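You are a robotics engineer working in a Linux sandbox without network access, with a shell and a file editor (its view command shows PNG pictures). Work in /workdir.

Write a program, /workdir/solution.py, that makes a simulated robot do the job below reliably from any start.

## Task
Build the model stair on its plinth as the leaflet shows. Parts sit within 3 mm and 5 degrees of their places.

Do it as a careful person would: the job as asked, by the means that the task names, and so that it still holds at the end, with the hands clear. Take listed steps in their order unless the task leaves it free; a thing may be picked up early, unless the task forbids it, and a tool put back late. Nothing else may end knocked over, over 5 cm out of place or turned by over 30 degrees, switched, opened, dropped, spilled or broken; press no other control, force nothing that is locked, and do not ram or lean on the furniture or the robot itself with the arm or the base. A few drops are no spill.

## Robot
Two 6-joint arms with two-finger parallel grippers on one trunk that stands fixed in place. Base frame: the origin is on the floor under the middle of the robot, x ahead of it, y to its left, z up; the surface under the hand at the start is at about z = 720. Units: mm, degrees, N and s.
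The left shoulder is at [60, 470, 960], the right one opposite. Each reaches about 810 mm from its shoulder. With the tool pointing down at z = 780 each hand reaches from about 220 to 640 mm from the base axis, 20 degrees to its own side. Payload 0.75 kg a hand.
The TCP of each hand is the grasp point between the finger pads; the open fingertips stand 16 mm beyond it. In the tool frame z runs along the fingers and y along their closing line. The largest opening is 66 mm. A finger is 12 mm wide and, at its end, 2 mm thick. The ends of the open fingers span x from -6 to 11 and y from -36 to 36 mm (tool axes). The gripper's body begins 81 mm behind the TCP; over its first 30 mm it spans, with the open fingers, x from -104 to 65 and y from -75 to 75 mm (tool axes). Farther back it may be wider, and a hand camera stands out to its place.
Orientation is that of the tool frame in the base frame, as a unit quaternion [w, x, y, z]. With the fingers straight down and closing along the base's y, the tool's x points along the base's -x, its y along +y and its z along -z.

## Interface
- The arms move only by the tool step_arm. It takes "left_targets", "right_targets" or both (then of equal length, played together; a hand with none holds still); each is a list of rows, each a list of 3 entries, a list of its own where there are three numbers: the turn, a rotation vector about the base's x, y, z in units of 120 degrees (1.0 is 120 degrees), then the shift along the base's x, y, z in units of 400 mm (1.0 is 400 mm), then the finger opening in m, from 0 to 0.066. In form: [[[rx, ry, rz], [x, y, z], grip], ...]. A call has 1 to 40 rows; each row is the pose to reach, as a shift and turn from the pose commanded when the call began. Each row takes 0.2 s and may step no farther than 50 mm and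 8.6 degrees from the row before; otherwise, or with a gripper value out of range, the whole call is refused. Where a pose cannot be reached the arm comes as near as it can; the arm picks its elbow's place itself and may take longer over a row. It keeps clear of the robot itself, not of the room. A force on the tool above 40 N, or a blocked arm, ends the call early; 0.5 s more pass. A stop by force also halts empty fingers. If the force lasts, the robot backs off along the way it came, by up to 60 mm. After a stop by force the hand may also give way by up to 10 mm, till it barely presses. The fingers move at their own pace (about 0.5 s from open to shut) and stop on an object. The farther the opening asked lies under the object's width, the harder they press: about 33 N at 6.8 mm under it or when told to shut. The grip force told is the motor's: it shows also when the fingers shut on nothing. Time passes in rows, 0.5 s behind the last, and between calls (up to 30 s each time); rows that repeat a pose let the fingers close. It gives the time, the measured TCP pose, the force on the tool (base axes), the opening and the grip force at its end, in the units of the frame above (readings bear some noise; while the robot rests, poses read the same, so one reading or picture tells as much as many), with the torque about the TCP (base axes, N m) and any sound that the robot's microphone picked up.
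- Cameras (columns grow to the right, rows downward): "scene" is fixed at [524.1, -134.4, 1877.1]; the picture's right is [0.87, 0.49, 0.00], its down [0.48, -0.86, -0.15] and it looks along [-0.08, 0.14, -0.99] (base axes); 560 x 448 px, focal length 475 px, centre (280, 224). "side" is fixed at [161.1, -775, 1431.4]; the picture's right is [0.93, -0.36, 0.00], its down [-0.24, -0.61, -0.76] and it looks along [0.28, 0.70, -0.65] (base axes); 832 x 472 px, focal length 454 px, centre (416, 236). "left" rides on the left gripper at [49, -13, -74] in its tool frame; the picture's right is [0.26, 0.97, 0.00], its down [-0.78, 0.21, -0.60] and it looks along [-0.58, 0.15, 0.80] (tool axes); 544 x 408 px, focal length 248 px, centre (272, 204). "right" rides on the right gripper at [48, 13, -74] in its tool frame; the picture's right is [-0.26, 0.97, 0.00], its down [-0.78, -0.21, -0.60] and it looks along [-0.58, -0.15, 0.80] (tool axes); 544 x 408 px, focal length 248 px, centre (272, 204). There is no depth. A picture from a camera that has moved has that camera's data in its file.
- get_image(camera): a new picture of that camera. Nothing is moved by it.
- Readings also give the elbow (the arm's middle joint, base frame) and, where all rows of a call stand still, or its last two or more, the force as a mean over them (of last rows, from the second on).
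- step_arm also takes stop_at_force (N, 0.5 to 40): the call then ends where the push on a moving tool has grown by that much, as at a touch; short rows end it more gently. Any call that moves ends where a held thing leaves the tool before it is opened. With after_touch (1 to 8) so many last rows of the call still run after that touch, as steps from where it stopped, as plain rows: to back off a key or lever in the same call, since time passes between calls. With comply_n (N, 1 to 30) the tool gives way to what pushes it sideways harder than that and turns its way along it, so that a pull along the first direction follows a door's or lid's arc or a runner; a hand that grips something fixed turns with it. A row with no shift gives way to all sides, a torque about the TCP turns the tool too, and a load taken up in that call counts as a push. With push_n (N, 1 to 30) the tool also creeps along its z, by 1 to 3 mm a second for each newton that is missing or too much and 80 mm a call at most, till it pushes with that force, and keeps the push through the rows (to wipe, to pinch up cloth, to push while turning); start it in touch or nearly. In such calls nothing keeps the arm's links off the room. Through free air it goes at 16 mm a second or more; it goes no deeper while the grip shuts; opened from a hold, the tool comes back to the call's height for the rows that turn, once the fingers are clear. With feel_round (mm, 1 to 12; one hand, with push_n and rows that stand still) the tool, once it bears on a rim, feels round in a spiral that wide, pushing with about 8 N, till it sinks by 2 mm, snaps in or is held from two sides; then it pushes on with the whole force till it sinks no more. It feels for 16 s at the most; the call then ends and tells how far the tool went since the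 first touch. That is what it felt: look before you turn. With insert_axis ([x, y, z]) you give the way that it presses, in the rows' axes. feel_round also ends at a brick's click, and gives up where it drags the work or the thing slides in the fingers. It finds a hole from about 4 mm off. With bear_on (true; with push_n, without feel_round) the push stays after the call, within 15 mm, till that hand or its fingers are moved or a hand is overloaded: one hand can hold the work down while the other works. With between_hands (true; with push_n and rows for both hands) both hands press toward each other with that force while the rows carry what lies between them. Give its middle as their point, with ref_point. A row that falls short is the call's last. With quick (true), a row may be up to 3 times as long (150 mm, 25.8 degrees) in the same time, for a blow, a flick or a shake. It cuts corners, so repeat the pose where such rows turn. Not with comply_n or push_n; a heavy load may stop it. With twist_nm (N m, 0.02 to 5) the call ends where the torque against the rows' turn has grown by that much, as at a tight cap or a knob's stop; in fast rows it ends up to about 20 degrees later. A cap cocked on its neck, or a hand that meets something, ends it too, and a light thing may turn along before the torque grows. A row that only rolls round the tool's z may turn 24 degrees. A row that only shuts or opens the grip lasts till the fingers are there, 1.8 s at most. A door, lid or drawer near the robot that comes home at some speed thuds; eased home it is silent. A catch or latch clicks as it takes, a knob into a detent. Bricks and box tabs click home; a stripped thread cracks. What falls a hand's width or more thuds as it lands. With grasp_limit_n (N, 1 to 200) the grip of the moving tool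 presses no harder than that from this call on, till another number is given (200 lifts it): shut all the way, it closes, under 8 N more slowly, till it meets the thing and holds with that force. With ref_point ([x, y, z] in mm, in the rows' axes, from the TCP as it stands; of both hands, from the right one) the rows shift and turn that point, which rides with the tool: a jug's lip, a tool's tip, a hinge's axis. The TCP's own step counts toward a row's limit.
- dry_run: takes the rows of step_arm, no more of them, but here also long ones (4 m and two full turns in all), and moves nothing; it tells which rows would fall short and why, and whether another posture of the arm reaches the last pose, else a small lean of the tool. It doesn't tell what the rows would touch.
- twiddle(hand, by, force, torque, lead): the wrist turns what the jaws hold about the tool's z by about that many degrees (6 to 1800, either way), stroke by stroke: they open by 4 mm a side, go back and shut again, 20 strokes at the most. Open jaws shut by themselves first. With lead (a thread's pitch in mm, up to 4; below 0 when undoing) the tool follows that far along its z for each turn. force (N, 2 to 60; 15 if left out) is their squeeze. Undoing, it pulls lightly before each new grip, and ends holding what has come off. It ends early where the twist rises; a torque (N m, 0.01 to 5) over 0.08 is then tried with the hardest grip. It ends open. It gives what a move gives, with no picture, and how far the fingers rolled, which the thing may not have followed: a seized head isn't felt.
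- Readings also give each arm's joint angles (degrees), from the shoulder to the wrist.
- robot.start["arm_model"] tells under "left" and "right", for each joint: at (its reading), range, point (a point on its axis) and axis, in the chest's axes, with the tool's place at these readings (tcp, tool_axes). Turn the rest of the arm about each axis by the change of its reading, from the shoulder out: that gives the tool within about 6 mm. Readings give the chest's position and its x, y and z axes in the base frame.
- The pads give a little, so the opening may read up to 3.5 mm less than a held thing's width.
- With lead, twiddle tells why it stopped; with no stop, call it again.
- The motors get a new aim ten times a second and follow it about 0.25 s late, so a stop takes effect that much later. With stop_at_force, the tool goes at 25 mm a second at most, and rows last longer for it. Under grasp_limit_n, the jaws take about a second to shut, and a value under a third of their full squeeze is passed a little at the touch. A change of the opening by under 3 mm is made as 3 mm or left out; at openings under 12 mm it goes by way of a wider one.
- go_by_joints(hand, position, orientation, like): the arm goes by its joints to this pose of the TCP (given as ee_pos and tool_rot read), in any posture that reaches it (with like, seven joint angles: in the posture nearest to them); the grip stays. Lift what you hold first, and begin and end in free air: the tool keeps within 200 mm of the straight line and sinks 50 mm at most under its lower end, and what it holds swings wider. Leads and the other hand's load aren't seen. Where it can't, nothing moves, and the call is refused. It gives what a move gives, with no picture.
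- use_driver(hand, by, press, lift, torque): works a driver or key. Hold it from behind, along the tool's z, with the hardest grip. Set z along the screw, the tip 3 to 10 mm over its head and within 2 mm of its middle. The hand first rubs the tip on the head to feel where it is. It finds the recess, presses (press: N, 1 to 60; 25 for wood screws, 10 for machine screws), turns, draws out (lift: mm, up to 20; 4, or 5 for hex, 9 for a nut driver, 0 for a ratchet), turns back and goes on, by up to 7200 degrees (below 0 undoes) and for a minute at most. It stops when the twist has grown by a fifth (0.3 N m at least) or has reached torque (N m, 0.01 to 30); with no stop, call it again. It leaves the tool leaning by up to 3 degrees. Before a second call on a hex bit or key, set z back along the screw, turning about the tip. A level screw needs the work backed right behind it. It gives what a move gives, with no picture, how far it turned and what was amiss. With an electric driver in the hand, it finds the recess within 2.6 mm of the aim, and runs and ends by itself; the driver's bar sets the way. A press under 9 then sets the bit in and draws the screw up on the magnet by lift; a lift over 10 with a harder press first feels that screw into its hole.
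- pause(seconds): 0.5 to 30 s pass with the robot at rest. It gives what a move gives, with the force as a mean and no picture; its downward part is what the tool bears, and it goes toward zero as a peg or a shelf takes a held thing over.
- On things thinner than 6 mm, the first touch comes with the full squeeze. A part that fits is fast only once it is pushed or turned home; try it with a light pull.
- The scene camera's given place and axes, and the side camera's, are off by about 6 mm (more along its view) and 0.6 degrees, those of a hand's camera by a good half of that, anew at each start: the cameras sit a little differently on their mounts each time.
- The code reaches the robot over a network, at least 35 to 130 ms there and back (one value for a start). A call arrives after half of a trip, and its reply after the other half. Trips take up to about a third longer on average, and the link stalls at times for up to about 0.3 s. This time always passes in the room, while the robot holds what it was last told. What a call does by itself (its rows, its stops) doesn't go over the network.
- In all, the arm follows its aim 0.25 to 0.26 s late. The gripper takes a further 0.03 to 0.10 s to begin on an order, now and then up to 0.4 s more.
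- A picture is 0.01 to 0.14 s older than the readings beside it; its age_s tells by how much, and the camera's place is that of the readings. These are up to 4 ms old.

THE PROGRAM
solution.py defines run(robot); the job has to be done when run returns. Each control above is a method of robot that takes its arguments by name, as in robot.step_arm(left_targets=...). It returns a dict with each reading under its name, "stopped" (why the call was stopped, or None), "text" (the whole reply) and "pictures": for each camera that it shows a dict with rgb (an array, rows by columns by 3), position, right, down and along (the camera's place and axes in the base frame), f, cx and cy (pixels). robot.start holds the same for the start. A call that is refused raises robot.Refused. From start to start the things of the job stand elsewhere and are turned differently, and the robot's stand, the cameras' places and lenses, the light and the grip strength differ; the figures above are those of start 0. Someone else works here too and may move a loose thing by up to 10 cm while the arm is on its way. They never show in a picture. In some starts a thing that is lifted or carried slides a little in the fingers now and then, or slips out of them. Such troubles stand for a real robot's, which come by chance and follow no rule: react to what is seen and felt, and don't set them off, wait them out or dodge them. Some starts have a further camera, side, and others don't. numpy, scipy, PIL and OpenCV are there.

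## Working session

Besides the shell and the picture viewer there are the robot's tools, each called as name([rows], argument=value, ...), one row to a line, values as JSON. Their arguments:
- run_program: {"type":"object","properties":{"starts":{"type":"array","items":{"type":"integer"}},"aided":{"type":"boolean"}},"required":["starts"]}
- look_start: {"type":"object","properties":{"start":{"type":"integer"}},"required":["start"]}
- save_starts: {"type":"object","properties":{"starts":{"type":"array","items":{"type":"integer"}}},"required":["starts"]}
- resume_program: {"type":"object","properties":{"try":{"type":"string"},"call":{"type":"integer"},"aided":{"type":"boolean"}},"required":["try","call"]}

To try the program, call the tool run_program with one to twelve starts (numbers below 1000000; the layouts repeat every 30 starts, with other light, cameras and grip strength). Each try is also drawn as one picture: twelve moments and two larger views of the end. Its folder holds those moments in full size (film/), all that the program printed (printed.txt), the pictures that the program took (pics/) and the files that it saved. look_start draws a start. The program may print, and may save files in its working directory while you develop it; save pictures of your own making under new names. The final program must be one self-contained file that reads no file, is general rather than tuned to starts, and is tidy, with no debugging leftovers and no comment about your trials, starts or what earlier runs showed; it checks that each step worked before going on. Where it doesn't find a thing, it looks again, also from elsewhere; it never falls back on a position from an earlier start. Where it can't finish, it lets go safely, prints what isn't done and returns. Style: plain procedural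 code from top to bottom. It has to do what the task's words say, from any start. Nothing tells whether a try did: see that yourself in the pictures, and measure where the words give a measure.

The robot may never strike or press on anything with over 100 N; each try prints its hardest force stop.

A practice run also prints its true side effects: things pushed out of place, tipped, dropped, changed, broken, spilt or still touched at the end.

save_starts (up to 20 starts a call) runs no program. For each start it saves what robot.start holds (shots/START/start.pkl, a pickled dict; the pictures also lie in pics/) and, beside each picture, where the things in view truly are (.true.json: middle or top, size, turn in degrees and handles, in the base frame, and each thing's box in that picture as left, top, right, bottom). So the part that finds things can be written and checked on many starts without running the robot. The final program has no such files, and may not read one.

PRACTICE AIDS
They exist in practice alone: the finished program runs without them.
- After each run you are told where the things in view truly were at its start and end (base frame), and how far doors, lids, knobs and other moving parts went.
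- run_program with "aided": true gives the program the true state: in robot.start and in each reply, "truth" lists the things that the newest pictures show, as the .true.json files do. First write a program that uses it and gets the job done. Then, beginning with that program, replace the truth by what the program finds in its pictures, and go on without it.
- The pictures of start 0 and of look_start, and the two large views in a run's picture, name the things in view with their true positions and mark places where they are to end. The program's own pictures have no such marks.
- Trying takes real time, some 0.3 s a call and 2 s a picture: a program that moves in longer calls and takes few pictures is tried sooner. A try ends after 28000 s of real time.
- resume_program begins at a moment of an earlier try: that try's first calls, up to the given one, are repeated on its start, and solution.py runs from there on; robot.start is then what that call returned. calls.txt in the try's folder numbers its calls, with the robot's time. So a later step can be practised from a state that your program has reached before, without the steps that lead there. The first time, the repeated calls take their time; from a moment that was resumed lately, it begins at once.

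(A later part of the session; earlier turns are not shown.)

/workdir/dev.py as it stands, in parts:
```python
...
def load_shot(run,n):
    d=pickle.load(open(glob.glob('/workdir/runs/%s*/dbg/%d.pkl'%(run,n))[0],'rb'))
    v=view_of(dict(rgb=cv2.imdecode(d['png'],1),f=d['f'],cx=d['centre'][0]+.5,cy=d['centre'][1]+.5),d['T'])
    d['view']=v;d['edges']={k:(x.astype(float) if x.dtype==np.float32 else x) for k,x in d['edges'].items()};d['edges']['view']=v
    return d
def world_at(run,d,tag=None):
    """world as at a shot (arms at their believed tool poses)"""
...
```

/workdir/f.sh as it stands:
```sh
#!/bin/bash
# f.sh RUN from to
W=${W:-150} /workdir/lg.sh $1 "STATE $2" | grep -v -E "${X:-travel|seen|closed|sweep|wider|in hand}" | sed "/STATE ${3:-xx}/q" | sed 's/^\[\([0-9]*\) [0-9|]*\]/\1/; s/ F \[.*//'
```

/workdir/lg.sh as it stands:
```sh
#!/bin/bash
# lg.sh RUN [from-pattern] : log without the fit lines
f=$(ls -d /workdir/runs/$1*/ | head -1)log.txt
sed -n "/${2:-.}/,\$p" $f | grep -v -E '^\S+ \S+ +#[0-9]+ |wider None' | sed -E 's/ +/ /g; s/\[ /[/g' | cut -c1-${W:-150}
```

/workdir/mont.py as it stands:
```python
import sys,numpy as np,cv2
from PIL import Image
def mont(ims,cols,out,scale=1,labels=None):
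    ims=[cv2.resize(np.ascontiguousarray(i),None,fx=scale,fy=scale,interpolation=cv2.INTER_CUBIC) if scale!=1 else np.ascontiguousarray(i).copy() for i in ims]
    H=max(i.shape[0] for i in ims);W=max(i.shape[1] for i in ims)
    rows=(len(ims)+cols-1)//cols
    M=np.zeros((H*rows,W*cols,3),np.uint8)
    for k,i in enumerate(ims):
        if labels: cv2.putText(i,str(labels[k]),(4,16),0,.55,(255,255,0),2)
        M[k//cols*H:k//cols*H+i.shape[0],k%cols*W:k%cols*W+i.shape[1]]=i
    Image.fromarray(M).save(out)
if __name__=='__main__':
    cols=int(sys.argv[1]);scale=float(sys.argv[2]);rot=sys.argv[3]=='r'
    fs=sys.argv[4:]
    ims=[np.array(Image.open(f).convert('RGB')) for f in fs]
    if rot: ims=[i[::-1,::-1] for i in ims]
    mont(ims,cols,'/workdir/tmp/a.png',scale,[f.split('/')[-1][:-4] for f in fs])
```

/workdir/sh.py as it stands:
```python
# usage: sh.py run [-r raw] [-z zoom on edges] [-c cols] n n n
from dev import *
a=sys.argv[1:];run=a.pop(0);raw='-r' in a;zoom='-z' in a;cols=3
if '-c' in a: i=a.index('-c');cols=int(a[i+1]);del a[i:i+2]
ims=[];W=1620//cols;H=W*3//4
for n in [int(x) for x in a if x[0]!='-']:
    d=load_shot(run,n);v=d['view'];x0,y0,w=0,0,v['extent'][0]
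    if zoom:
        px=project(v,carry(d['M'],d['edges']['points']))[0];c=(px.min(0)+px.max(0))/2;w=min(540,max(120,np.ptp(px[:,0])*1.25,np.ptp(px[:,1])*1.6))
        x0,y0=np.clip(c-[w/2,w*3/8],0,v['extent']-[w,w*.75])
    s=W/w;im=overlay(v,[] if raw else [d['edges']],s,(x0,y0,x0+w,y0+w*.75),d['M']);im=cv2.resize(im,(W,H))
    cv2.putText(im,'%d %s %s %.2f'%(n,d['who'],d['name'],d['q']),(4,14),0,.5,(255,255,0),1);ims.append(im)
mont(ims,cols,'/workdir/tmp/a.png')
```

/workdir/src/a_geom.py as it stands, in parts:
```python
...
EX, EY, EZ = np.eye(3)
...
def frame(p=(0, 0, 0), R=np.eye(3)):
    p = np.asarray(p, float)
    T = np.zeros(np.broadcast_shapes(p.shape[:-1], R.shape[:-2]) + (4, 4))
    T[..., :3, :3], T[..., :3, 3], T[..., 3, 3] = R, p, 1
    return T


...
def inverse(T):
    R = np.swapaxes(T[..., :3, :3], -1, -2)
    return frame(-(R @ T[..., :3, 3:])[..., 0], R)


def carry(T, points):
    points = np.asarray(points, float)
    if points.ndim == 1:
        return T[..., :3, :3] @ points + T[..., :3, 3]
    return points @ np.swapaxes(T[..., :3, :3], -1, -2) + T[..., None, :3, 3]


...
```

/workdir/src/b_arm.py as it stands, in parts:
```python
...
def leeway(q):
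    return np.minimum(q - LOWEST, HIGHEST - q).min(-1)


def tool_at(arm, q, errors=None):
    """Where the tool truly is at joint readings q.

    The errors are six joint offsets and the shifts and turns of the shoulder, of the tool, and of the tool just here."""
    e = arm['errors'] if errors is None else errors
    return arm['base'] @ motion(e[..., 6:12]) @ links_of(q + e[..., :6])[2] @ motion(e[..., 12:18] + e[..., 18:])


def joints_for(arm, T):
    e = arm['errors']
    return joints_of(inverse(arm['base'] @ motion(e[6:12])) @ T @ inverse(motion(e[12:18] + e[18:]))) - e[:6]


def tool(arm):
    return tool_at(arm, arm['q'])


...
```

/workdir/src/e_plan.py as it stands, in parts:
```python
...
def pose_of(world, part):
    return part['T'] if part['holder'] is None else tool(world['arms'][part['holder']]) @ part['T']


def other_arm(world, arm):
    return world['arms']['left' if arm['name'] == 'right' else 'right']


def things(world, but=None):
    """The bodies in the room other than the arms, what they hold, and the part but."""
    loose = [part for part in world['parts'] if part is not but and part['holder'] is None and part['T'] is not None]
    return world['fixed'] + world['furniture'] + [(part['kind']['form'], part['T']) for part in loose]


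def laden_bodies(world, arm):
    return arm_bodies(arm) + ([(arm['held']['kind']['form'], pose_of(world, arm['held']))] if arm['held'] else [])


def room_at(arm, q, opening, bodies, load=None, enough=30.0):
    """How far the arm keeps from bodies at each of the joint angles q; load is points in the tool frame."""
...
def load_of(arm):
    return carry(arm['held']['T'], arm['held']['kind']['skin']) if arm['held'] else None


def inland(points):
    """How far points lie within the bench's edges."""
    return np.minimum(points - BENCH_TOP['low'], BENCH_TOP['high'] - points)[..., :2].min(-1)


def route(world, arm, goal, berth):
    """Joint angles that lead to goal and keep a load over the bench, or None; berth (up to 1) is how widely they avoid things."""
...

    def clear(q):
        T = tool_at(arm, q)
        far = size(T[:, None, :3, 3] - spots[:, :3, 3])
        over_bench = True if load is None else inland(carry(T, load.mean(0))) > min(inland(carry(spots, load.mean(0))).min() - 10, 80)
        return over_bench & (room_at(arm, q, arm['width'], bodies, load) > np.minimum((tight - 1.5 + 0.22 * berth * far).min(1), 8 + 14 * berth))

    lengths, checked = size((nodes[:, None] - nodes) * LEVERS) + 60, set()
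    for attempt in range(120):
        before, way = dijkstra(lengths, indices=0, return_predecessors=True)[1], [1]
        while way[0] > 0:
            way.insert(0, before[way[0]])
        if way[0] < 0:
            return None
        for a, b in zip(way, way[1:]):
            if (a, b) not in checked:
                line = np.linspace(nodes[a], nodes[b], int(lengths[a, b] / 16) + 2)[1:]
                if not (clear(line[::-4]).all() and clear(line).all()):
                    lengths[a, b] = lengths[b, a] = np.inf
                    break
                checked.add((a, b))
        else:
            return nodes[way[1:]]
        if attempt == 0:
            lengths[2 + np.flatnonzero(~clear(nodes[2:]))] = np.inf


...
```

```bash
cd /workdir; sed -n '/STATE plain/,/SET DOWN/p' runs/037_start15/log.txt | cut -c1-200 | tail -32; echo; sed -n '/STATE plain/,/SET DOWN/p' runs/037_start16/log.txt | cut -c1-200 | tail -22
```

```text
[29 90|67]    #14 right None n 148 q 0.76 x [ 0.01 -0.38 -0.17  0.01  0.01  0.08] sd [0.24 0.29 0.36 0.16 0.16 0.11]
[29 90|67]    #15 right plain string n 266 q 0.62 x [ 0.08  0.06  0.06  0.02 -0.05  0.12] sd [0.09 0.17 0.27 0.25 0.21 0.14]
[32 96|69]   seen plain string [ 0.09  0.13  0.06 -0.04 -0.08  0.14]
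[33 97|70]   closed 13.7 for 14.2 tool moved [-0.5   0.03  0.06 -0.18 -0.05 -0.06]
[35 99|73]    #16 right None n 136 q 0.77 x [-0.55 -0.37  0.22 -0.05  0.09  0.04] sd [0.26 0.3  0.4  0.16 0.15 0.12]
[35 99|74]    wider plain string 0.51 0.51 [ 0.07  0.08  0.02  0.16 -0.6   0.03]
[35 99|74]    wider plain string 0.51 0.52 [ 0.07  0.08  0.01  0.18 -0.62  0.05]
[35 99|74]    #17 right plain string n 258 q 0.51 x [ 0.07  0.08  0.04  0.12 -0.58  0.03] sd [0.09 0.16 0.42 0.43 0.21 0.2 ]
[35 99|74]   in hand 0.51 [ 0.06  0.    0.05 -0.54  0.3  -0.23] 13.7
[35 99|76] PLAN plain string 0.12 0 0.02 right at [ -0. -15.  79.] dir [-0.   0.3 -0.9] cl [ 1. -0. -0.]
[35 99|77] travel right [ 37.  30.  88.  25.  53. 117.] 1 None
[35 99|80] travel right [ 37.  30.  88.  25.  53. 117.] 0.4 None
[35 99|84] travel right [ 37.  30.  88.  25.  53. 117.] 0.15 None
[35 99|87] travel right [ 37.  30.  88.  25.  53. 117.] 0 None
[36 99|91]    #18 left None n 153 q 0.78 x [-0.43 -0.34 -0.18 -0.02 -0.01 -0.07] sd [0.62 0.65 0.91 0.15 0.19 0.12]
[37 99|91]    #19 right None n 136 q 0.74 x [ 0.39  0.22 -0.1   0.02 -0.01 -0.02] sd [0.25 0.27 0.38 0.15 0.15 0.11]
[37 99|93] PLAN plain string 1.12 0 0.02 right at [ -0. -15.  79.] dir [-0.   0.3 -0.9] cl [ 1. -0. -0.]
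[37 99|95] travel right [ 37.  30.  88.  25.  53. 117.] 1 None
[37 99|96] travel right [ 37.  30.  88.  25.  53. 117.] 0.4 None
[37 99|100] travel right [ 37.  30.  88.  25.  53. 117.] 0.15 None
[37 99|103] travel right [ 37.  30.  88.  25.  53. 117.] 0 None
[38 99|106]    #20 left None n 153 q 0.78 x [ 0.03  0.02 -0.01 -0.01 -0.02 -0.03] sd [0.56 0.57 0.84 0.14 0.18 0.11]
[39 99|107]    #21 right None n 138 q 0.76 x [ 0.19  0.11 -0.02  0.01  0.01 -0.  ] sd [0.23 0.25 0.36 0.15 0.15 0.11]
[39 99|110] PLAN plain string 2.12 0 0.02 right at [ -0. -15.  79.] dir [-0.   0.3 -0.9] cl [ 1. -0. -0.]
[39 99|113] travel right [ 37.  30.  88.  25.  53. 117.] 1 None
[39 99|114] travel right [ 37.  30.  88.  25.  53. 117.] 0.4 None
[39 99|115] travel right [ 37.  30.  88.  25.  53. 117.] 0.15 None
[39 99|117] travel right [ 37.  30.  88.  25.  53. 117.] 0 None
[40 99|120]    #22 left None n 153 q 0.78 x [ 0.01  0.   -0.03 -0.01 -0.02 -0.02] sd [0.53 0.53 0.79 0.14 0.18 0.1 ]
[41 99|121]    #23 right None n 137 q 0.78 x [ 0.09  0.04 -0.01  0.01  0.02  0.  ] sd [0.23 0.24 0.35 0.15 0.15 0.11]
[41 99|124] PLAN plain string 3.12 0 0.02 right at [ -0. -15.  79.] dir [-0.   0.3 -0.9] cl [ 1. -0. -0.]
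[41 99|126] SET DOWN plain string (array([-203.59, -120.45,    0.  ]), array([  0.  ,   0.  , -16.22]))

[37 106|85] travel right [ 38.  43.  64.  21.  62. 123.] 1 None
[37 106|88] travel right [ 38.  43.  64.  21.  62. 123.] 0.4 None
[37 106|90] travel right [ 38.  43.  64.  21.  62. 123.] 0.15 None
[37 106|91] travel right [ 38.  43.  64.  21.  62. 123.] 0 None
[38 106|95]    #18 left None n 146 q 0.73 x [ 0.14  0.67  0.6  -0.01 -0.    0.  ] sd [0.59 0.59 0.93 0.15 0.19 0.13]
[39 106|96]    #19 right None n 137 q 0.84 x [ 0.08  0.1   0.01  0.02 -0.01 -0.01] sd [0.24 0.26 0.38 0.15 0.15 0.11]
[39 106|98] PLAN plain string 1.12 0 0.02 right at [ -0. -14.  79.] dir [-0.   0.3 -0.9] cl [ 1.  0. -0.]
[39 106|101] travel right [ 38.  43.  64.  21.  62. 123.] 1 None
[39 106|104] travel right [ 38.  43.  64.  21.  62. 123.] 0.4 None
[39 106|106] travel right [ 38.  43.  64.  21.  62. 123.] 0.15 None
[39 106|108] travel right [ 38.  43.  64.  21.  62. 123.] 0 None
[40 106|111]    #20 left None n 146 q 0.74 x [-0.14  0.15  0.19 -0.02  0.01 -0.01] sd [0.51 0.49 0.83 0.15 0.19 0.11]
[41 106|112]    #21 right None n 138 q 0.85 x [ 0.01  0.05  0.02  0.   -0.   -0.  ] sd [0.23 0.25 0.37 0.15 0.15 0.11]
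[41 106|115] PLAN plain string 2.12 0 0.02 right at [ -0. -14.  79.] dir [-0.   0.3 -0.9] cl [ 1.  0. -0.]
[41 106|116] travel right [ 38.  43.  64.  21.  62. 123.] 1 None
[41 106|117] travel right [ 38.  43.  64.  21.  62. 123.] 0.4 None
[41 106|119] travel right [ 38.  43.  64.  21.  62. 123.] 0.15 None
[41 106|120] travel right [ 38.  43.  64.  21.  62. 123.] 0 None
[42 106|122]    #22 left None n 148 q 0.74 x [-0.08  0.1   0.11 -0.01  0.   -0.01] sd [0.47 0.43 0.78 0.14 0.18 0.11]
[43 106|123]    #23 right None n 137 q 0.85 x [ 0.02  0.04 -0.01  0.   -0.   -0.  ] sd [0.22 0.24 0.35 0.15 0.15 0.11]
[43 106|126] PLAN plain string 3.12 0 0.02 right at [ -0. -14.  79.] dir [-0.   0.3 -0.9] cl [ 1.  0. -0.]
[43 106|128] SET DOWN plain string (array([-205.13, -133.42,    0.  ]), array([  0.  ,   0.  , 179.15]))
```

```bash
cd /workdir; cat dev.py; grep -n "travel" runs/037_start15/log.txt | head -20 | cut -c1-120
```

```text
import sys,pickle,glob,time
sys.path.insert(0,'/workdir')
from mont import mont
RESUME=None;LAST=99
for _f in sorted(glob.glob('/workdir/src/*.py'))+['/workdir/devhook.py']: exec(compile(open(_f).read(),_f,'exec'),globals())
DEV['save']=False
def load_shot(run,n):
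    d=pickle.load(open(glob.glob('/workdir/runs/%s*/dbg/%d.pkl'%(run,n))[0],'rb'))
    v=view_of(dict(rgb=cv2.imdecode(d['png'],1),f=d['f'],cx=d['centre'][0]+.5,cy=d['centre'][1]+.5),d['T'])
    d['view']=v;d['edges']={k:(x.astype(float) if x.dtype==np.float32 else x) for k,x in d['edges'].items()};d['edges']['view']=v
    return d
def world_at(run,d,tag=None):
    """world as at a shot (arms at their believed tool poses)"""
    world=dict(parts=parts_list(),fixed=[(f,np.eye(4)) for f in [PLINTH]+RACKS])
    load_state(world,sorted(glob.glob('/workdir/runs/%s*/st/%s.pkl'%(run,tag or '*')))[0])
    P=d['poses']
    for n,a in world['arms'].items():
        a['width']=P[n][1];a['q']=joints_for(a,P[n][0]);a['held']=None
    for p in world['parts']:
        p['T']=None
        if p['name'] in P:
            T,p['done'],p['holder']=P[p['name']]
            p['T']=T if not p['holder'] else inverse(P[p['holder']][0])@T
            if p['holder']: world['arms'][p['holder']]['held']=p
    return world
15:[6 11|21] travel left [-19.  -2. 125. -49.  52.   9.] 1 1
17:[8 23|25] travel left [-70.  51.  51.  35.  64. -58.] 1 1
19:[10 27|29] travel left [-15.  40.  86. -54.  77. -48.] 1 1
21:[12 34|33] travel left [-72.  43.  87.  56.  80. -87.] 1 2
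24:[14 40|36] travel left [  0. -45. 130.   0.  80.   0.] 1 1
25:[15 45|38] travel right [-16.  19.  94.  40.  86.  99.] 1 1
27:[17 51|42] travel right [ 57.  30.  79. -20.  69.  54.] 1 1
29:[19 58|47] travel right [  3.  41.  67.  27.  98. 152.] 1 2
32:[21 66|52] travel right [-27.  44.  80.  49.  92. 129.] 1 2
36:[23 71|55] travel right [  0. -45. 130.   0.  80.   0.] 1 2
39:[25 83|62] travel right [ -8.  21. 104.  27.  61.  71.] 1 1
52:[35 99|77] travel right [ 37.  30.  88.  25.  53. 117.] 1 None
53:[35 99|80] travel right [ 37.  30.  88.  25.  53. 117.] 0.4 None
54:[35 99|84] travel right [ 37.  30.  88.  25.  53. 117.] 0.15 None
55:[35 99|87] travel right [ 37.  30.  88.  25.  53. 117.] 0 None
59:[37 99|95] travel right [ 37.  30.  88.  25.  53. 117.] 1 None
60:[37 99|96] travel right [ 37.  30.  88.  25.  53. 117.] 0.4 None
61:[37 99|100] travel right [ 37.  30.  88.  25.  53. 117.] 0.15 None
62:[37 99|103] travel right [ 37.  30.  88.  25.  53. 117.] 0 None
66:[39 99|113] travel right [ 37.  30.  88.  25.  53. 117.] 1 None
```

```bash
cd /workdir; cat > tmp/t_route.py <<'E'
import sys;sys.path.insert(0,'/workdir')
from dev import *
d=load_shot('037_start15',17);w=world_at('037_start15',d)
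arm=w['arms']['right'];part=w['parts'][0]
goal=joints_for(arm,part['place']@part['kind']['ways'][0][1][0]@inverse(part['T']))
print(arm['q'],goal,pose_of(w,part)[:3,3])
bodies, load = things(w) + laden_bodies(w, other_arm(w, arm)), load_of(arm)
line=np.linspace(arm['q'],goal,20)
print(room_at(arm,line,arm['width'],bodies,load))
up=joints_for(arm,frame(np.outer(np.arange(0,200,10),EZ))@tool(arm))
print(room_at(arm,up,arm['width'],bodies,load),leeway(up))
for i,b in enumerate(bodies): print(i,b[1][:3,3],room_at(arm,up[:8],arm['width'],[b],load))
print(inland(carry(tool_at(arm,line),load.mean(0))))
for b in (1,.4,0): print(route(w,arm,goal,b))
E
OMP_NUM_THREADS=1 python3 tmp/t_route.py
```

```text
[ -5.75  22.84 105.32  28.11  56.3   71.51] [ 37.05  29.45  88.51  24.3   51.66 117.51] [   0.62 -308.54   31.11]
[ 15.42  15.81  16.31  17.    11.35  -0.93 -17.38 -24.96 -24.89 -25.94 -26.15  -7.37 -15.36 -15.64  -7.04 -25.32 -24.43 -20.11  -2.44  12.1 ]
[15.42 25.42 30.   30.   30.   30.   30.   30.   30.   30.   30.   30.   30.   30.   30.   30.   30.   30.   30.   30.  ] [43.16 44.3  45.39 46.44 47.44 48.2  46.64 45.07 43.48 41.88 40.26 38.63 36.99 35.34 33.67 31.99 30.3  28.59 26.87 25.14]
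0 [0. 0. 0.] [30. 30. 30. 30. 30. 30. 30. 30.]
1 [0. 0. 0.] [15.42 25.42 30.   30.   30.   30.   30.   30.  ]
2 [0. 0. 0.] [30. 30. 30. 30. 30. 30. 30. 30.]
3 [0. 0. 0.] [30. 30. 30. 30. 30. 30. 30. 30.]
4 [0. 0. 0.] [30. 30. 30. 30. 30. 30. 30. 30.]
5 [0. 0. 0.] [30. 30. 30. 30. 30. 30. 30. 30.]
6 [0. 0. 0.] [30. 30. 30. 30. 30. 30. 30. 30.]
7 [-467.12   99.93 -722.78] [30. 30. 30. 30. 30. 30. 30. 30.]
8 [155.65 269.08   0.69] [30. 30. 30. 30. 30. 30. 30. 30.]
9 [  60. -309.    6.] [27.87 30.   30.   30.   30.   30.   30.   30.  ]
10 [  0. 209.  19.] [30. 30. 30. 30. 30. 30. 30. 30.]
11 [  0. 247.  19.] [30. 30. 30. 30. 30. 30. 30. 30.]
12 [  0. 285.  19.] [30. 30. 30. 30. 30. 30. 30. 30.]
13 [  0. 323.  19.] [30. 30. 30. 30. 30. 30. 30. 30.]
14 [-160.61  216.74   11.82] [30. 30. 30. 30. 30. 30. 30. 30.]
15 [-163.    141.27   11.87] [30. 30. 30. 30. 30. 30. 30. 30.]
16 [-163.06  392.38   11.87] [30. 30. 30. 30. 30. 30. 30. 30.]
17 [-157.99  300.06   11.76] [30. 30. 30. 30. 30. 30. 30. 30.]
18 [-158. -429.   22.] [30. 30. 30. 30. 30. 30. 30. 30.]
19 [ -92. -429.   22.] [30. 30. 30. 30. 30. 30. 30. 30.]
20 [-110. -234.   24.] [30. 30. 30. 30. 30. 30. 30. 30.]
21 [-110. -274.   24.] [30. 30. 30. 30. 30. 30. 30. 30.]
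22 [-110. -314.   24.] [30. 30. 30. 30. 30. 30. 30. 30.]
23 [-110. -354.   24.] [30. 30. 30. 30. 30. 30. 30. 30.]
24 [-119.61  -55.45   -0.03] [30. 30. 30. 30. 30. 30. 30. 30.]
25 [-197.54 -262.5     0.02] [30. 30. 30. 30. 30. 30. 30. 30.]
26 [-228.54  -46.63   -0.01] [30. 30. 30. 30. 30. 30. 30. 30.]
27 [-225.65  602.94  330.41] [30. 30. 30. 30. 30. 30. 30. 30.]
28 [-223.43  537.11  332.42] [30. 30. 30. 30. 30. 30. 30. 30.]
29 [-224.54  570.02  331.42] [30. 30. 30. 30. 30. 30. 30. 30.]
30 [-411.65  572.6   239.52] [30. 30. 30. 30. 30. 30. 30. 30.]
31 [-582.21  572.66  493.5 ] [30. 30. 30. 30. 30. 30. 30. 30.]
[275.79 279.69 283.02 285.76 287.89 289.38 290.22 290.37 289.82 288.56 286.56 283.81 280.29 276.   270.92 265.04 258.35 250.85 242.54 233.41]
None
None
None
```

```bash
cd /workdir; cat >> tmp/t_route.py <<'E'
ends=np.array([arm['q'],goal]);spots=tool_at(arm,ends)
for up,back in ((35, 0), (0, 45), (80, 0), (50, 50), (150, 0), (150, 30), (0, 120), (230, 60)):
    q=joints_for(arm, frame(up * EZ) @ spots @ frame(-back * EZ))
    print(up,back,leeway(q),room_at(arm,np.linspace(q[0],q[1],12),arm['width'],bodies,load))
import inspect as I
src=open('/workdir/src/e_plan.py').read()
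exec(src.replace('range(120):\n        before','range(3000):\n        before').replace('            return nodes[way[1:]]','            print(attempt,way);return nodes[way[1:]]'))
t=time.time();print(route(w,arm,goal,1),time.time()-t)
E
OMP_NUM_THREADS=1 python3 tmp/t_route.py | tail -14
```

```text
None
None
35 0 [46.95 39.45] [ 30.    30.    23.87  -3.95 -24.21 -24.27 -26.49 -26.17 -22.55 -25.52 -15.25  12.1 ]
0 45 [47.46 41.64] [ 30.    30.    30.    10.8  -17.96 -23.41 -24.04 -26.04 -24.3  -25.25 -22.89  -0.16]
80 0 [43.48 42.35] [ 30.    30.    20.11  -3.64 -18.72 -16.41 -13.93 -11.22  -8.63  -6.07  -3.89  12.1 ]
50 50 [39.85 44.84] [30.   30.   30.    8.96 -1.91 -3.23 -3.41 -2.37  0.26  2.85  5.29  7.24]
150 0 [31.99 36.76] [30. 30. 30. 30. 30. 30. 30. 30. 30. 30. 30. 30.]
150 30 [26.65 32.07] [30. 30. 30. 30. 30. 30. 30. 30. 30. 30. 30. 30.]
0 120 [35.96 44.35] [30.   30.   30.   30.    6.79  7.69  9.58 12.45 15.45 18.26 20.83 23.09]
230 60 [6.04 8.16] [30. 30. 30. 30. 30. 30. 30. 30. 30. 30. 30. 30.]
127 [np.int32(0), np.int32(8), np.int32(20), 1]
[[ -8.16  14.02  97.84  24.71  72.15  76.33]
 [ 25.54  13.31  77.96  43.98  49.61 138.96]
 [ 37.05  29.45  88.51  24.3   51.66 117.51]] 1.008728265762329
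```

```bash
cd /workdir; X="travel|wider|posts|seen|closed" ./f.sh 037_start18 "plain string" "tread 2" | grep -v '#' | cut -c1-150 | head -130
```

```text
25 STATE plain string call 25
25 PLAN plain string 0 0 7.16 right at [0. -56. 109.] dir [0. 0.3 -0.9] cl [1. 0. 0.] -> left at [0. -16. 79.] dir [0. -0.8 -0.6] cl [-1. 0. -
39 in hand 0.62 [0.05 0.01 0.69 -0.58 0.06 -0.18] 13.2
39 PLAN plain string 0.12 0 6.17 right at [-0. -56. 110.] dir [-0. 0.3 -0.9] cl [1. 0. -0.] -> left at [0. -16. 79.] dir [0. -0.9 -0.5] cl [-
56 in hand 0.71 [0.73 -0.06 0.94 -0.12 0.1 0.04] 13.2
56 PLAN plain string 0.25 0 0.02 left at [-0. -15. 79.] dir [0. -0.9 -0.5] cl [-1. -0. -0.]
63 at 0.73 [-0.84 12.72 40.54 0.15 -0.44 -0.21]
66 at 0.82 [1.91 2.13 19.25 0.03 -0.62 0.13]
70 lower 0 6.9 0.86 h 10.6 off [2.47 0.01 10.56 -0.03 -0.34 0.16]
73 lower 0 3.6 0.86 h 10.93 off [3.24 -0.07 10.81 0.08 -0.65 -0.21]
76 at 0.84 [-1.34 2.85 20.11 0.29 0.2 0.03]
79 at 0.83 [-0.32 1.88 20.09 0.05 -0.17 -0.14]
83 lower 0 5.84 0.87 h 10.5 off [2.14 0.69 10.43 0.04 0.04 0.63]
86 at 0.84 [-1.87 3.13 18.48 0.23 0.27 -0.01]
89 at 0.85 [0.15 1.3 20.37 0.1 -0.03 0.03]
93 lower 0 7.05 0.87 h 10.42 off [1.99 -0.41 10.39 0.02 -0.19 0.37]
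96 lower 0 3.42 0.86 h 10.27 off [2.08 -0.21 10.26 0.01 -0.53 0.36]
99 at 0.84 [-1.77 3.64 19.41 0.31 0.37 0.09]
102 at 0.84 [0.14 1.95 19.53 -0.01 0.04 0.03]
106 lower 0 7.21 0.82 h 6.21 off [-0.49 0.26 6.04 0.11 -0.14 0.01]
109 lower 0 -1.79 0.84 h 0.38 off [-0.08 -0.14 0.33 0.03 -0.01 0.02]
114 PUT plain string 0.89 [-0.49 -0.14 0.18 -0.05 -0.39 0.02]
116 STATE bored string call 116
116 PLAN bored string 0 0 19.13 right at [0. -73. 60.] dir [0. 0.9 -0.5] cl [1. 0. 0.] -> left at [0. -66. 117.] dir [0.9 0. -0.5] cl [-0. -
131 in hand 0.63 [0.98 0.06 0.23 -0.13 -0.12 0.03] 13.5
131 PLAN bored string 0.12 0 15.97 right at [-0. -74. 59.] dir [-0. 0.9 -0.5] cl [1. 0. -0.] -> left at [0. -66. 117.] dir [0.8 0. -0.6] cl 
148 in hand 0.72 [-1.61 -0.1 -0.12 0.18 0.02 0.09] 43.2
148 PLAN bored string 0.25 0 5.76 left at [1. -66. 118.] dir [0.8 -0. -0.6] cl [-0. -1. 0.]
154 at 0.83 [-2.42 7.79 46.43 -5.67 -0.07 -0.43]
157 at 0.85 [-1.17 1.53 27.12 -5.38 0.31 0.1 ]
161 lower 0 9.92 0.86 h 20.43 off [-1.28 0.03 19.72 -5.97 0.02 0.63]
164 lower 0 5.0 0.82 h 15.53 off [-3.82 0.17 14.14 -4.59 0.09 -0.4 ]
167 lower 0 0.09 0.78 h 13.9 off [-5.35 0.71 9.9 -2.88 0.54 -1.72]
170 lower 1 -2 0.84 h 15.21 off [-0.93 0.86 14.63 -5.12 -0.25 0.1 ]
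173 lower 3 -1.22 0.79 h 14.28 off [-4.04 0.76 10.57 -3.07 0.48 -1.99]
176 at 0.85 [-1.11 1.07 30.59 -5.79 0.2 0.49]
179 at 0.83 [-2.08 1.82 24.64 -5.47 0.35 0.25]
183 lower 0 4.76 0.83 h 18.62 off [-0.88 -2.58 18.13 -5.82 -0.2 0.27]
186 at 0.85 [-1.93 -0.3 30.36 -5.72 0.1 0.08]
189 at 0.86 [-2.68 1.57 23. -5.39 0.34 0.22]
193 lower 0 5.85 0.84 h 16.68 off [-0.42 0.27 16.07 -5.1 -0.18 -0.27]
196 lower 0 1.25 0.82 h 11.63 off [0.22 0.22 11.03 -5.11 -1.07 -0.09]
199 lower 0 -2 0.81 h 8.93 off [0.91 0.1 8.87 -5.54 -0.51 0.15]
204 PUT bored string 0.87 [0.15 0.45 0.38 0.06 -0.11 0.06]
206 STATE riser 1 call 206
206 PLAN riser 1 0 0 0.21 left at [0. 0. 7.] dir [0.3 0. -0.9] cl [0. 1. 0.]
219 in hand 0.69 [-0.54 -0.12 0.39 -0.27 -0.48 -0.46] 4.8
219 PLAN riser 1 0.12 0 0.13 left at [-0. 0. 7.] dir [0.3 -0. -0.9] cl [0. 1. -0.]
223 at 0.72 [1.12 3.73 50.67 0.19 -0.22 -0.19]
226 at 0.71 [1.52 0.3 42.99 0.07 -0.21 0.18]
230 lower 0 26.56 0.8 h 24.92 off [-1.69 0.24 24.77 0.2 0.22 -0.09]
233 lower 0 16.92 0.85 h 16.08 off [0.36 -0.46 15.84 0.16 0.35 -0.11]
236 lower 0 8.08 0.89 h 8.35 off [-0.15 -0.59 8.25 -0.08 -0.15 0.03]
239 lower 0 0.35 0.92 h 0.3 off [-0.62 -0.17 0.19 0.09 0.16 -0.04]
244 PUT riser 1 1.01 [0.12 0.41 -0.27 -0.09 0.04 -0.04]
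246 STATE riser 2 call 246
246 PLAN riser 2 0 0 0.37 left at [0. 0. 7.] dir [0.3 0. -0.9] cl [-0. -1. -0.]
258 in hand 0.6 [0.81 -0.07 -0.25 0.68 0.77 -0.31] 4.8
258 PLAN riser 2 0.12 0 0.23 left at [-0. -0. 7.] dir [0.3 -0. -0.9] cl [-0. -1. 0.]
262 at 0.63 [-0.56 4.05 51.4 -0.03 0.24 0.05]
265 at 0.71 [-0.26 -1.31 42.58 -0.39 -0.25 -0.08]
269 lower 0 28.56 0.72 h 30.04 off [-0.91 0.03 29.86 -0.03 0.26 0.04]
272 lower 0 23.04 0.79 h 20.3 off [-3.66 0.73 20.21 0.35 0.13 -0.14]
275 lower 0 12.3 0.85 h 11.31 off [-0.15 0.08 11.29 0.23 0.03 -0.2 ]
278 lower 0 3.31 0.89 h 2.49 off [-1.94 0.69 2.27 0.28 0.32 -0.28]
283 PUT riser 2 0.98 [0.06 0.29 -0.39 0.62 0.08 0.01]
285 STATE riser 3 call 285
285 PLAN riser 3 0 0 1.99 left at [-14. -0. 7.] dir [0.3 0. -0.9] cl [0. -1. 0.]
297 in hand 0.67 [-0.68 0.02 0.03 0.56 -0.02 -0.51] 4.8
297 PLAN riser 3 0.12 0 0.92 left at [-13. 0. 7.] dir [0.3 -0. -0.9] cl [-0. -1. 0.]
301 at 0.55 [-0.92 4.02 55.9 0.21 -0.45 0.1 ]
304 at 0.72 [-1.03 -1.79 47.81 -0.31 0.49 -0.09]
308 lower 0 23.06 0.77 h 22.42 off [-0.76 -0.13 22.18 0.06 -0.34 -0.28]
311 lower 0 14.42 0.79 h 11.19 off [-2.47 0.24 10.97 0.28 -0.32 -0. ]
314 lower 0 3.19 0.89 h 0.48 off [-1.11 -0.21 0.48 0.2 0. -0.23]
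319 PUT riser 3 0.92 [0.08 0.01 -0.38 0.62 0.15 -0.12]
321 STATE riser 4 call 321
321 PLAN riser 4 0 0 6.09 left at [-13. -0. 10.] dir [0.6 0. -0.8] cl [-0. 1. 0.]
337 in hand 0.61 [1.85 -0.14 0.1 -0.07 -0.04 -0.39] 4.8
337 PLAN riser 4 0.12 0 1.68 left at [-12. 0. 11.] dir [0.6 -0. -0.8] cl [0. 1. 0.]
341 at 0.52 [-0.09 2.58 56.23 0.17 0.76 -0.06]
344 at 0.68 [0.11 0.31 38.09 -0.25 0.03 -0.12]
348 lower 0 30.77 0.67 h 27.39 off [-1.72 -0.11 27.37 0.33 0.02 -0.32]
351 lower 0 20.39 0.68 h 16.66 off [-2.22 0.88 16.33 0.62 0.47 -0.36]
354 lower 0 8.66 0.89 h 5.98 off [-2. 0.51 5.92 0.45 -0.08 -0.21]
357 lower 0 -2 0.89 h 0.69 off [-0.13 -0.4 0.29 -0.13 -0.58 -0.01]
362 PUT riser 4 0.95 [0.1 -0.23 -0.67 0.08 -0.12 0.04]
364 STATE tread 1 call 364
368 inspect tread 1 [0.8 0.79 0.79 0.25 0.25 0.17] [-0.8 -0.12 -0.23] [-163.11 141.21 11.56]
368 PLAN tread 1 0 0 3.36 left at [-57. 1. -0.] dir [0.3 0. -0.9] cl [0. 1. 0.]
380 in hand 0.82 [-0.85 -0.15 -0.42 -0.21 -0.21 -0.4 ] 49.2
380 PLAN tread 1 0.12 0 0.76 left at [-58. 1. -1.] dir [0.3 -0. -0.9] cl [0. 1. -0.]
384 at 0.75 [-0.71 12.61 37.43 -0.5 -0.01 0.25]
387 at 0.81 [-1.23 5.74 18.53 0.01 0.36 0.01]
391 lower 0 12.51 0.78 h 11.97 off [-1.66 0.25 11.8 0.26 0.31 0.12]
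394 lower 0 4.97 0.77 h 6.48 off [-1.14 -0.35 6.36 0.2 -0.23 0.12]
397 lower 0 -0.52 0.81 h 6.22 off [1.04 -0.18 4.98 -0.37 -1.58 0.27]
400 lower 1 -0.78 0.8 h 6.58 off [0.9 -0.22 4.55 -0.3 -2.66 0.05]
403 lower 3 -0.42 0.81 h 6.66 off [0.74 -0.09 4.8 -0.16 -2.48 0.21]
406 at 0.7 [0.2 5.22 22.13 -0.08 0.01 0.09]
409 at 0.8 [-0.75 4.62 16.46 -0.18 0.13 -0.18]
413 lower 0 12.78 0.79 h 13.27 off [-0.27 -0.15 13.22 -0.08 0.04 0.21]
416 lower 0 6.27 0.79 h 7.44 off [-0.84 0.18 7.29 0.01 -0.2 -0.06]
419 lower 0 0.44 0.81 h 6.89 off [-0.08 -0.21 5.72 -0.19 -1.53 0.06]
422 lower 1 -0.11 0.8 h 7.09 off [-0.08 -0.42 5.88 -0.09 -1.62 0.03]
425 lower 3 0.09 0.8 h 6.83 off [-0.17 -0.32 5.57 -0.12 -1.68 0.01]
428 at 0.77 [0.68 3.39 21.42 -0.07 -0.13 -0.24]
431 at 0.72 [-0.45 5.84 18.7 0.1 0.18 0.02]
435 lower 0 18.87 0.72 h 19.82 off [-1.19 0.59 19.79 -0.06 -0.02 0.18]
438 lower 0 12.82 0.8 h 17.03 off [0.26 -0.06 16.9 0.06 -0.19 -0.21]
441 at 0.68 [-1.44 5.81 19.87 0.02 0.34 -0.07]
444 at 0.78 [0.02 3.88 18.24 -0.22 0.05 -0.2 ]
448 lower 0 17.49 0.8 h 15.69 off [-0.74 0.26 15.61 0.07 0.13 -0.03]
451 lower 0 8.69 0.8 h 14.37 off [0.73 -0.15 14.36 0.07 -0.03 -0.33]
454 at 0.76 [-1.04 5.62 20.55 0.16 0.17 0.03]
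457 at 0.79 [0.78 4.17 16.46 0.04 -0.04 -0.07]
461 lower 0 17.36 0.78 h 16.65 off [1.96 3.04 16.64 0.28 0.11 0.31]
464 at 0.78 [-0.45 4.73 19.03 0.06 0.24 0.22]
467 at 0.8 [-0.96 5. 16.7 -0.01 0.11 0.16]
471 lower 0 17.18 0.8 h 16.68 off [-0.43 1.16 16.53 0.04 0.22 0.21]
474 lower 0 9.68 0.78 h 11.36 off [-0.26 0.14 11.24 0.01 0.18 0.11]
477 lower 0 4.36 0.77 h 10.22 off [0.65 -0.16 9.92 -0.51 -0.25 -0.11]
481 AMISS plain string
481 SET DOWN tread 1 (array([-162.64, -15.95, 19.2 ]), array([9.71, 13.23, -83.01]))
487 PUT plain string 0 [0. 0. 0. 0. 0. 0.]
489 PUT plain string 0.89 [0.32 1.34 9.96 -0.19 9.07 -2.38]
491 PUT plain string 0.92 [0.75 -0.66 9.5 -0.85 9.77 -2.78]
491 RESEAT plain string 2.59 left at [0. 5. 49.] dir [0. -0.5 -0.9] cl [-1. 0. -0.]
504 at 0.8 [-10.8 1.23 11.15 -0.13 9.28 -2.46]
507 at 0.76 [-3.76 -0.64 10.18 -0.12 0.99 0.11]
```

```bash
cd /workdir; awk '/^\[39[1-9] |^\[4[0-3][0-9] /' runs/037_start18/log.txt | grep -v travel | cut -c1-190 | grep -E "lower|at 0|None" | sed 's/ sd .*//' | head -70; cat tmp/crop.py
```

```text
[391 690|561]   lower 0 12.51 0.78 h 11.97 off [-1.66  0.25 11.8   0.26  0.31  0.12] F [-2.1, 2.0, -1.7]
[394 692|563]   lower 0 4.97 0.77 h 6.48 off [-1.14 -0.35  6.36  0.2  -0.23  0.12] F [-7.3, 7.8, -1.0]
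[397 695|566]   lower 0 -0.52 0.81 h 6.22 off [ 1.04 -0.18  4.98 -0.37 -1.58  0.27] F [-0.2, -0.9, 0.8]
[400 697|568]   lower 1 -0.78 0.8 h 6.58 off [ 0.9  -0.22  4.55 -0.3  -2.66  0.05] F [6.8, -4.4, -0.8]
[403 700|571]   lower 3 -0.42 0.81 h 6.66 off [ 0.74 -0.09  4.8  -0.16 -2.48  0.21] F [3.6, -4.0, -1.1]
[406 704|574]    #273 left None n 375 q 0.82 x [-0.04  0.03 -0.27  0.09 -0.04 -0.01]
[406 704|574]    wider None 0.47 0.49 [-0.4  -0.17 -0.18  0.2  -0.38 -0.12]
[406 704|574]    #274 right None n 590 q 0.46 x [-0.07 -0.17  0.16  0.03 -0.04 -0.06]
[406 704|574]   at 0.7 [ 0.2   5.22 22.13 -0.08  0.01  0.09]
[409 706|576]    #277 left None n 390 q 0.81 x [ 0.22  0.11 -0.12  0.06 -0.03  0.01]
[409 706|577]    wider None 0.48 0.5 [-0.3   0.04 -0.21  0.19 -0.32 -0.09]
[409 706|577]    #278 right None n 595 q 0.47 x [-0.03 -0.02  0.1   0.03 -0.04 -0.05]
[409 706|577]   at 0.8 [-0.75  4.62 16.46 -0.18  0.13 -0.18]
[413 711|580]   lower 0 12.78 0.79 h 13.27 off [-0.27 -0.15 13.22 -0.08  0.04  0.21] F [4.4, -4.1, -1.5]
[416 713|583]   lower 0 6.27 0.79 h 7.44 off [-0.84  0.18  7.29  0.01 -0.2  -0.06] F [-4.2, 3.7, -2.6]
[419 716|585]   lower 0 0.44 0.81 h 6.89 off [-0.08 -0.21  5.72 -0.19 -1.53  0.06] F [-1.8, 1.8, 0.6]
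[422 718|587]   lower 1 -0.11 0.8 h 7.09 off [-0.08 -0.42  5.88 -0.09 -1.62  0.03] F [-8.4, 6.9, 1.3]
[425 721|590]   lower 3 0.09 0.8 h 6.83 off [-0.17 -0.32  5.57 -0.12 -1.68  0.01] F [-4.0, 3.5, 2.5]
[428 723|593]    wider None 0.65 0.65 [-0.13 -0.04  0.12 -0.06 -0.14 -0.02]
[428 723|593]    #291 left None n 399 q 0.65 x [-0.06 -0.02 -0.02  0.01 -0.01  0.  ]
[428 723|593]    wider None 0.31 0.35 [-0.09 -0.1  -1.34  0.42 -0.27  0.03]
[428 723|593]    #292 right None n 566 q 0.31 x [ 0.07 -0.06 -0.06  0.06  0.    0.01]
[428 723|593]   at 0.77 [ 0.68  3.39 21.42 -0.07 -0.13 -0.24]
[431 726|596]    wider None 0.67 0.67 [ 0.15  0.44 -0.49  0.15 -0.    0.07]
[431 726|596]    #295 left None n 406 q 0.67 x [ 0.02  0.18 -0.04  0.02  0.    0.03]
[431 726|596]    wider None 0.32 0.36 [-0.13 -0.09 -1.41  0.44 -0.27  0.04]
[431 726|596]    #296 right None n 584 q 0.32 x [ 0.06 -0.05 -0.07  0.06  0.01  0.02]
[431 726|596]   at 0.72 [-0.45  5.84 18.7   0.1   0.18  0.02]
[435 731|600]   lower 0 18.87 0.72 h 19.82 off [-1.19  0.59 19.79 -0.06 -0.02  0.18] F [-7.8, 6.1, -0.5]
[438 733|602]   lower 0 12.82 0.8 h 17.03 off [ 0.26 -0.06 16.9   0.06 -0.19 -0.21] F [4.0, -3.2, 3.3]
# crop.py run x y z halfwidth_px n n n : overlays around a bench point
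import sys;sys.path.insert(0,'/workdir')
from dev import *
a=sys.argv[1:];run=a[0];p=np.array(a[1:4],float);w=2*float(a[4]);ims=[];cols=3;W=540;H=405
for n in map(int,a[5:]):
    d=load_shot(run,n);v=d['view'];c=project(v,p[None])[0][0];x0,y0=np.clip(c-[w/2,w*3/8],0,v['extent']-[w,w*.75])
    im=cv2.resize(overlay(v,[d['edges']],W/w,(x0,y0,x0+w,y0+w*.75),d['M']),(W,H))
    cv2.putText(im,'%d %s %s %.2f'%(n,d['who'],d['name'],d['q']),(4,14),0,.5,(255,255,0),1);ims.append(im)
mont(ims,cols,'/workdir/tmp/a.png')
```

```bash
cd /workdir; awk '/^\[38[4-9] |^\[39[0-9] |^\[40[0-3] /' runs/037_start18/log.txt | grep '#' | cut -c1-60; python3 sh.py 037_start18 -c 2 260 274 292 291
```

```text
[384 682|555]    #255 left None n 385 q 0.81 x [-0.13  0.12 
[384 682|555]    #256 right None n 706 q 0.75 x [ 0.15 -0.05
[384 682|555]    #257 left tread 1 n 150 q 0.78 x [ 0.38  0.
[384 682|555]    #258 right tread 1 n 185 q 0.74 x [-0.49  0
[387 686|557]    #259 left None n 361 q 0.84 x [-0.08  0.08 
[387 686|557]    #260 right None n 630 q 0.76 x [ 0.    0.03
[387 686|558]    #261 left tread 1 n 148 q 0.81 x [ 0.03 -0.
[387 686|558]    #262 right tread 1 n 172 q 0.8 x [ 0.08 -0.
[391 690|561]    #263 left tread 1 n 141 q 0.8 x [ 0.21  0.0
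[391 690|561]    #264 right tread 1 n 101 q 0.78 x [-0.15 -0
[394 692|563]    #265 left tread 1 n 127 q 0.82 x [ 0.13  0.
[394 692|563]    #266 right tread 1 n 92 q 0.74 x [-0.19  0.
[397 695|566]    #267 left tread 1 n 136 q 0.83 x [-0.01 -0.
[397 695|566]    #268 right tread 1 n 96 q 0.78 x [-0.03  0.
[400 697|568]    #269 left tread 1 n 139 q 0.82 x [-0.26 -0.
[400 697|568]    #270 right tread 1 n 92 q 0.75 x [ 0.3  -0.
[403 700|571]    #271 left tread 1 n 143 q 0.82 x [-0.22 -0.
[403 700|571]    #272 right tread 1 n 90 q 0.8 x [ 0.26  0.2
```

View /workdir/tmp/a.png

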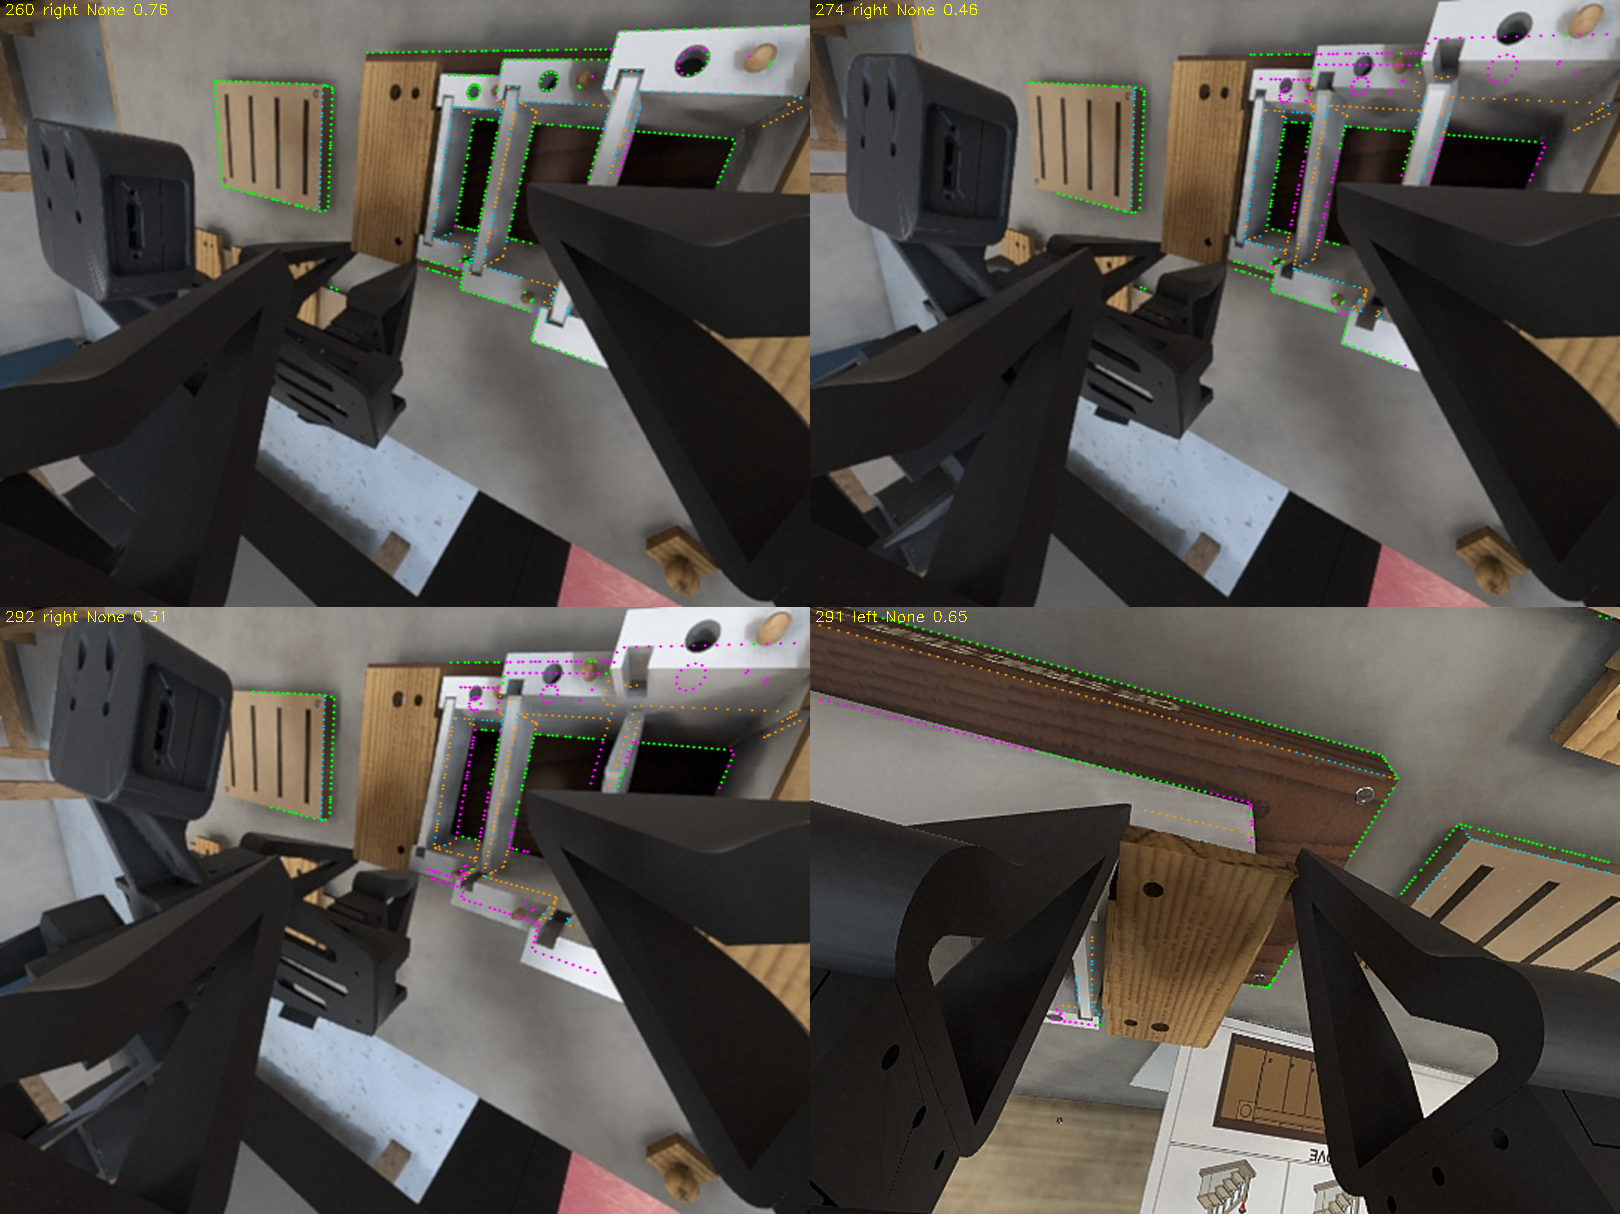

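```bash
cd /workdir; python3 tmp/crop.py 037_start18 10 30 70 130 262 264 266 268 270 272; cat tmp/j1.py; python3 tmp/j1.py 037_start18 387 406
```

```text
import sys;sys.path.insert(0,'/workdir/tmp')
from lag import *
run,a,b=sys.argv[1],int(sys.argv[2]),int(sys.argv[3])
for m in moves(run):
    if a<=m['c']<=b and m['held']:
        B=m['b'];T=links_of(m['q'])[2]
        h=np.sign(B[-2]-B[-1])*(np.abs(B[-2]-B[-1])>0.03)
        nominal=B[-1]-(aim_for(Z,m['q'],0)-m['q'])
        print(m['c'],len(B),'h',h.astype(int),'moved',m['q']-m['q0'],'q-nom',m['q']-nominal,'mm',gap(T,links_of(nominal)[2])[:3].round(1))
print(m['q'])
388 6 h [-1  1 -1  1 -1 -1] moved [-0.13  0.92 -0.17  0.5  -1.07 -0.67] q-nom [-0.05  0.07 -0.05 -0.33 -0.1   0.19] mm [-0.6 -1.2 -0.5]
389 6 h [-1  1 -1  1  1 -1] moved [-0.55  0.44 -0.96  0.36  1.18 -0.67] q-nom [-0.04  0.    0.11  0.04  0.31 -0.12] mm [-1.2  1.1 -0.8]
392 7 h [-1  1  1  1 -1 -1] moved [ 0.02  0.6   0.11  0.17 -0.93 -0.3 ] q-nom [-0.02 -0.13  0.01 -0.15  0.35  0.07] mm [-0.8  0.4  0.9]
395 7 h [ 1  1 -1 -1 -1  1] moved [ 0.31  0.44 -0.21 -0.43 -0.72  0.11] q-nom [ 0.17 -0.4   0.08 -0.17 -0.06 -0.1 ] mm [1.4 0.4 3.5]
398 8 h [ 1  1 -1 -1  1  1] moved [ 0.32  0.68 -1.49 -1.94  1.73  2.08] q-nom [ 0.14 -0.22 -0.1  -0.27  0.16  0.19] mm [1.  0.3 2.5]
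401 10 h [ 1  1 -1 -1  1  1] moved [ 0.59  0.85 -2.35 -2.82  2.95  2.66] q-nom [ 0.09 -0.3   0.08  0.1   0.05 -0.18] mm [1.  0.7 2.5]
404 10 h [ 1 -1 -1 -1  1  1] moved [ 1.02 -1.57 -1.62 -3.09  4.78  3.66] q-nom [ 0.01  0.03 -0.07 -0.11  0.27  0.02] mm [-0.5  0.3 -0.1]
[  0.09 -45.2  130.18  -0.02  79.74   0.09]
```

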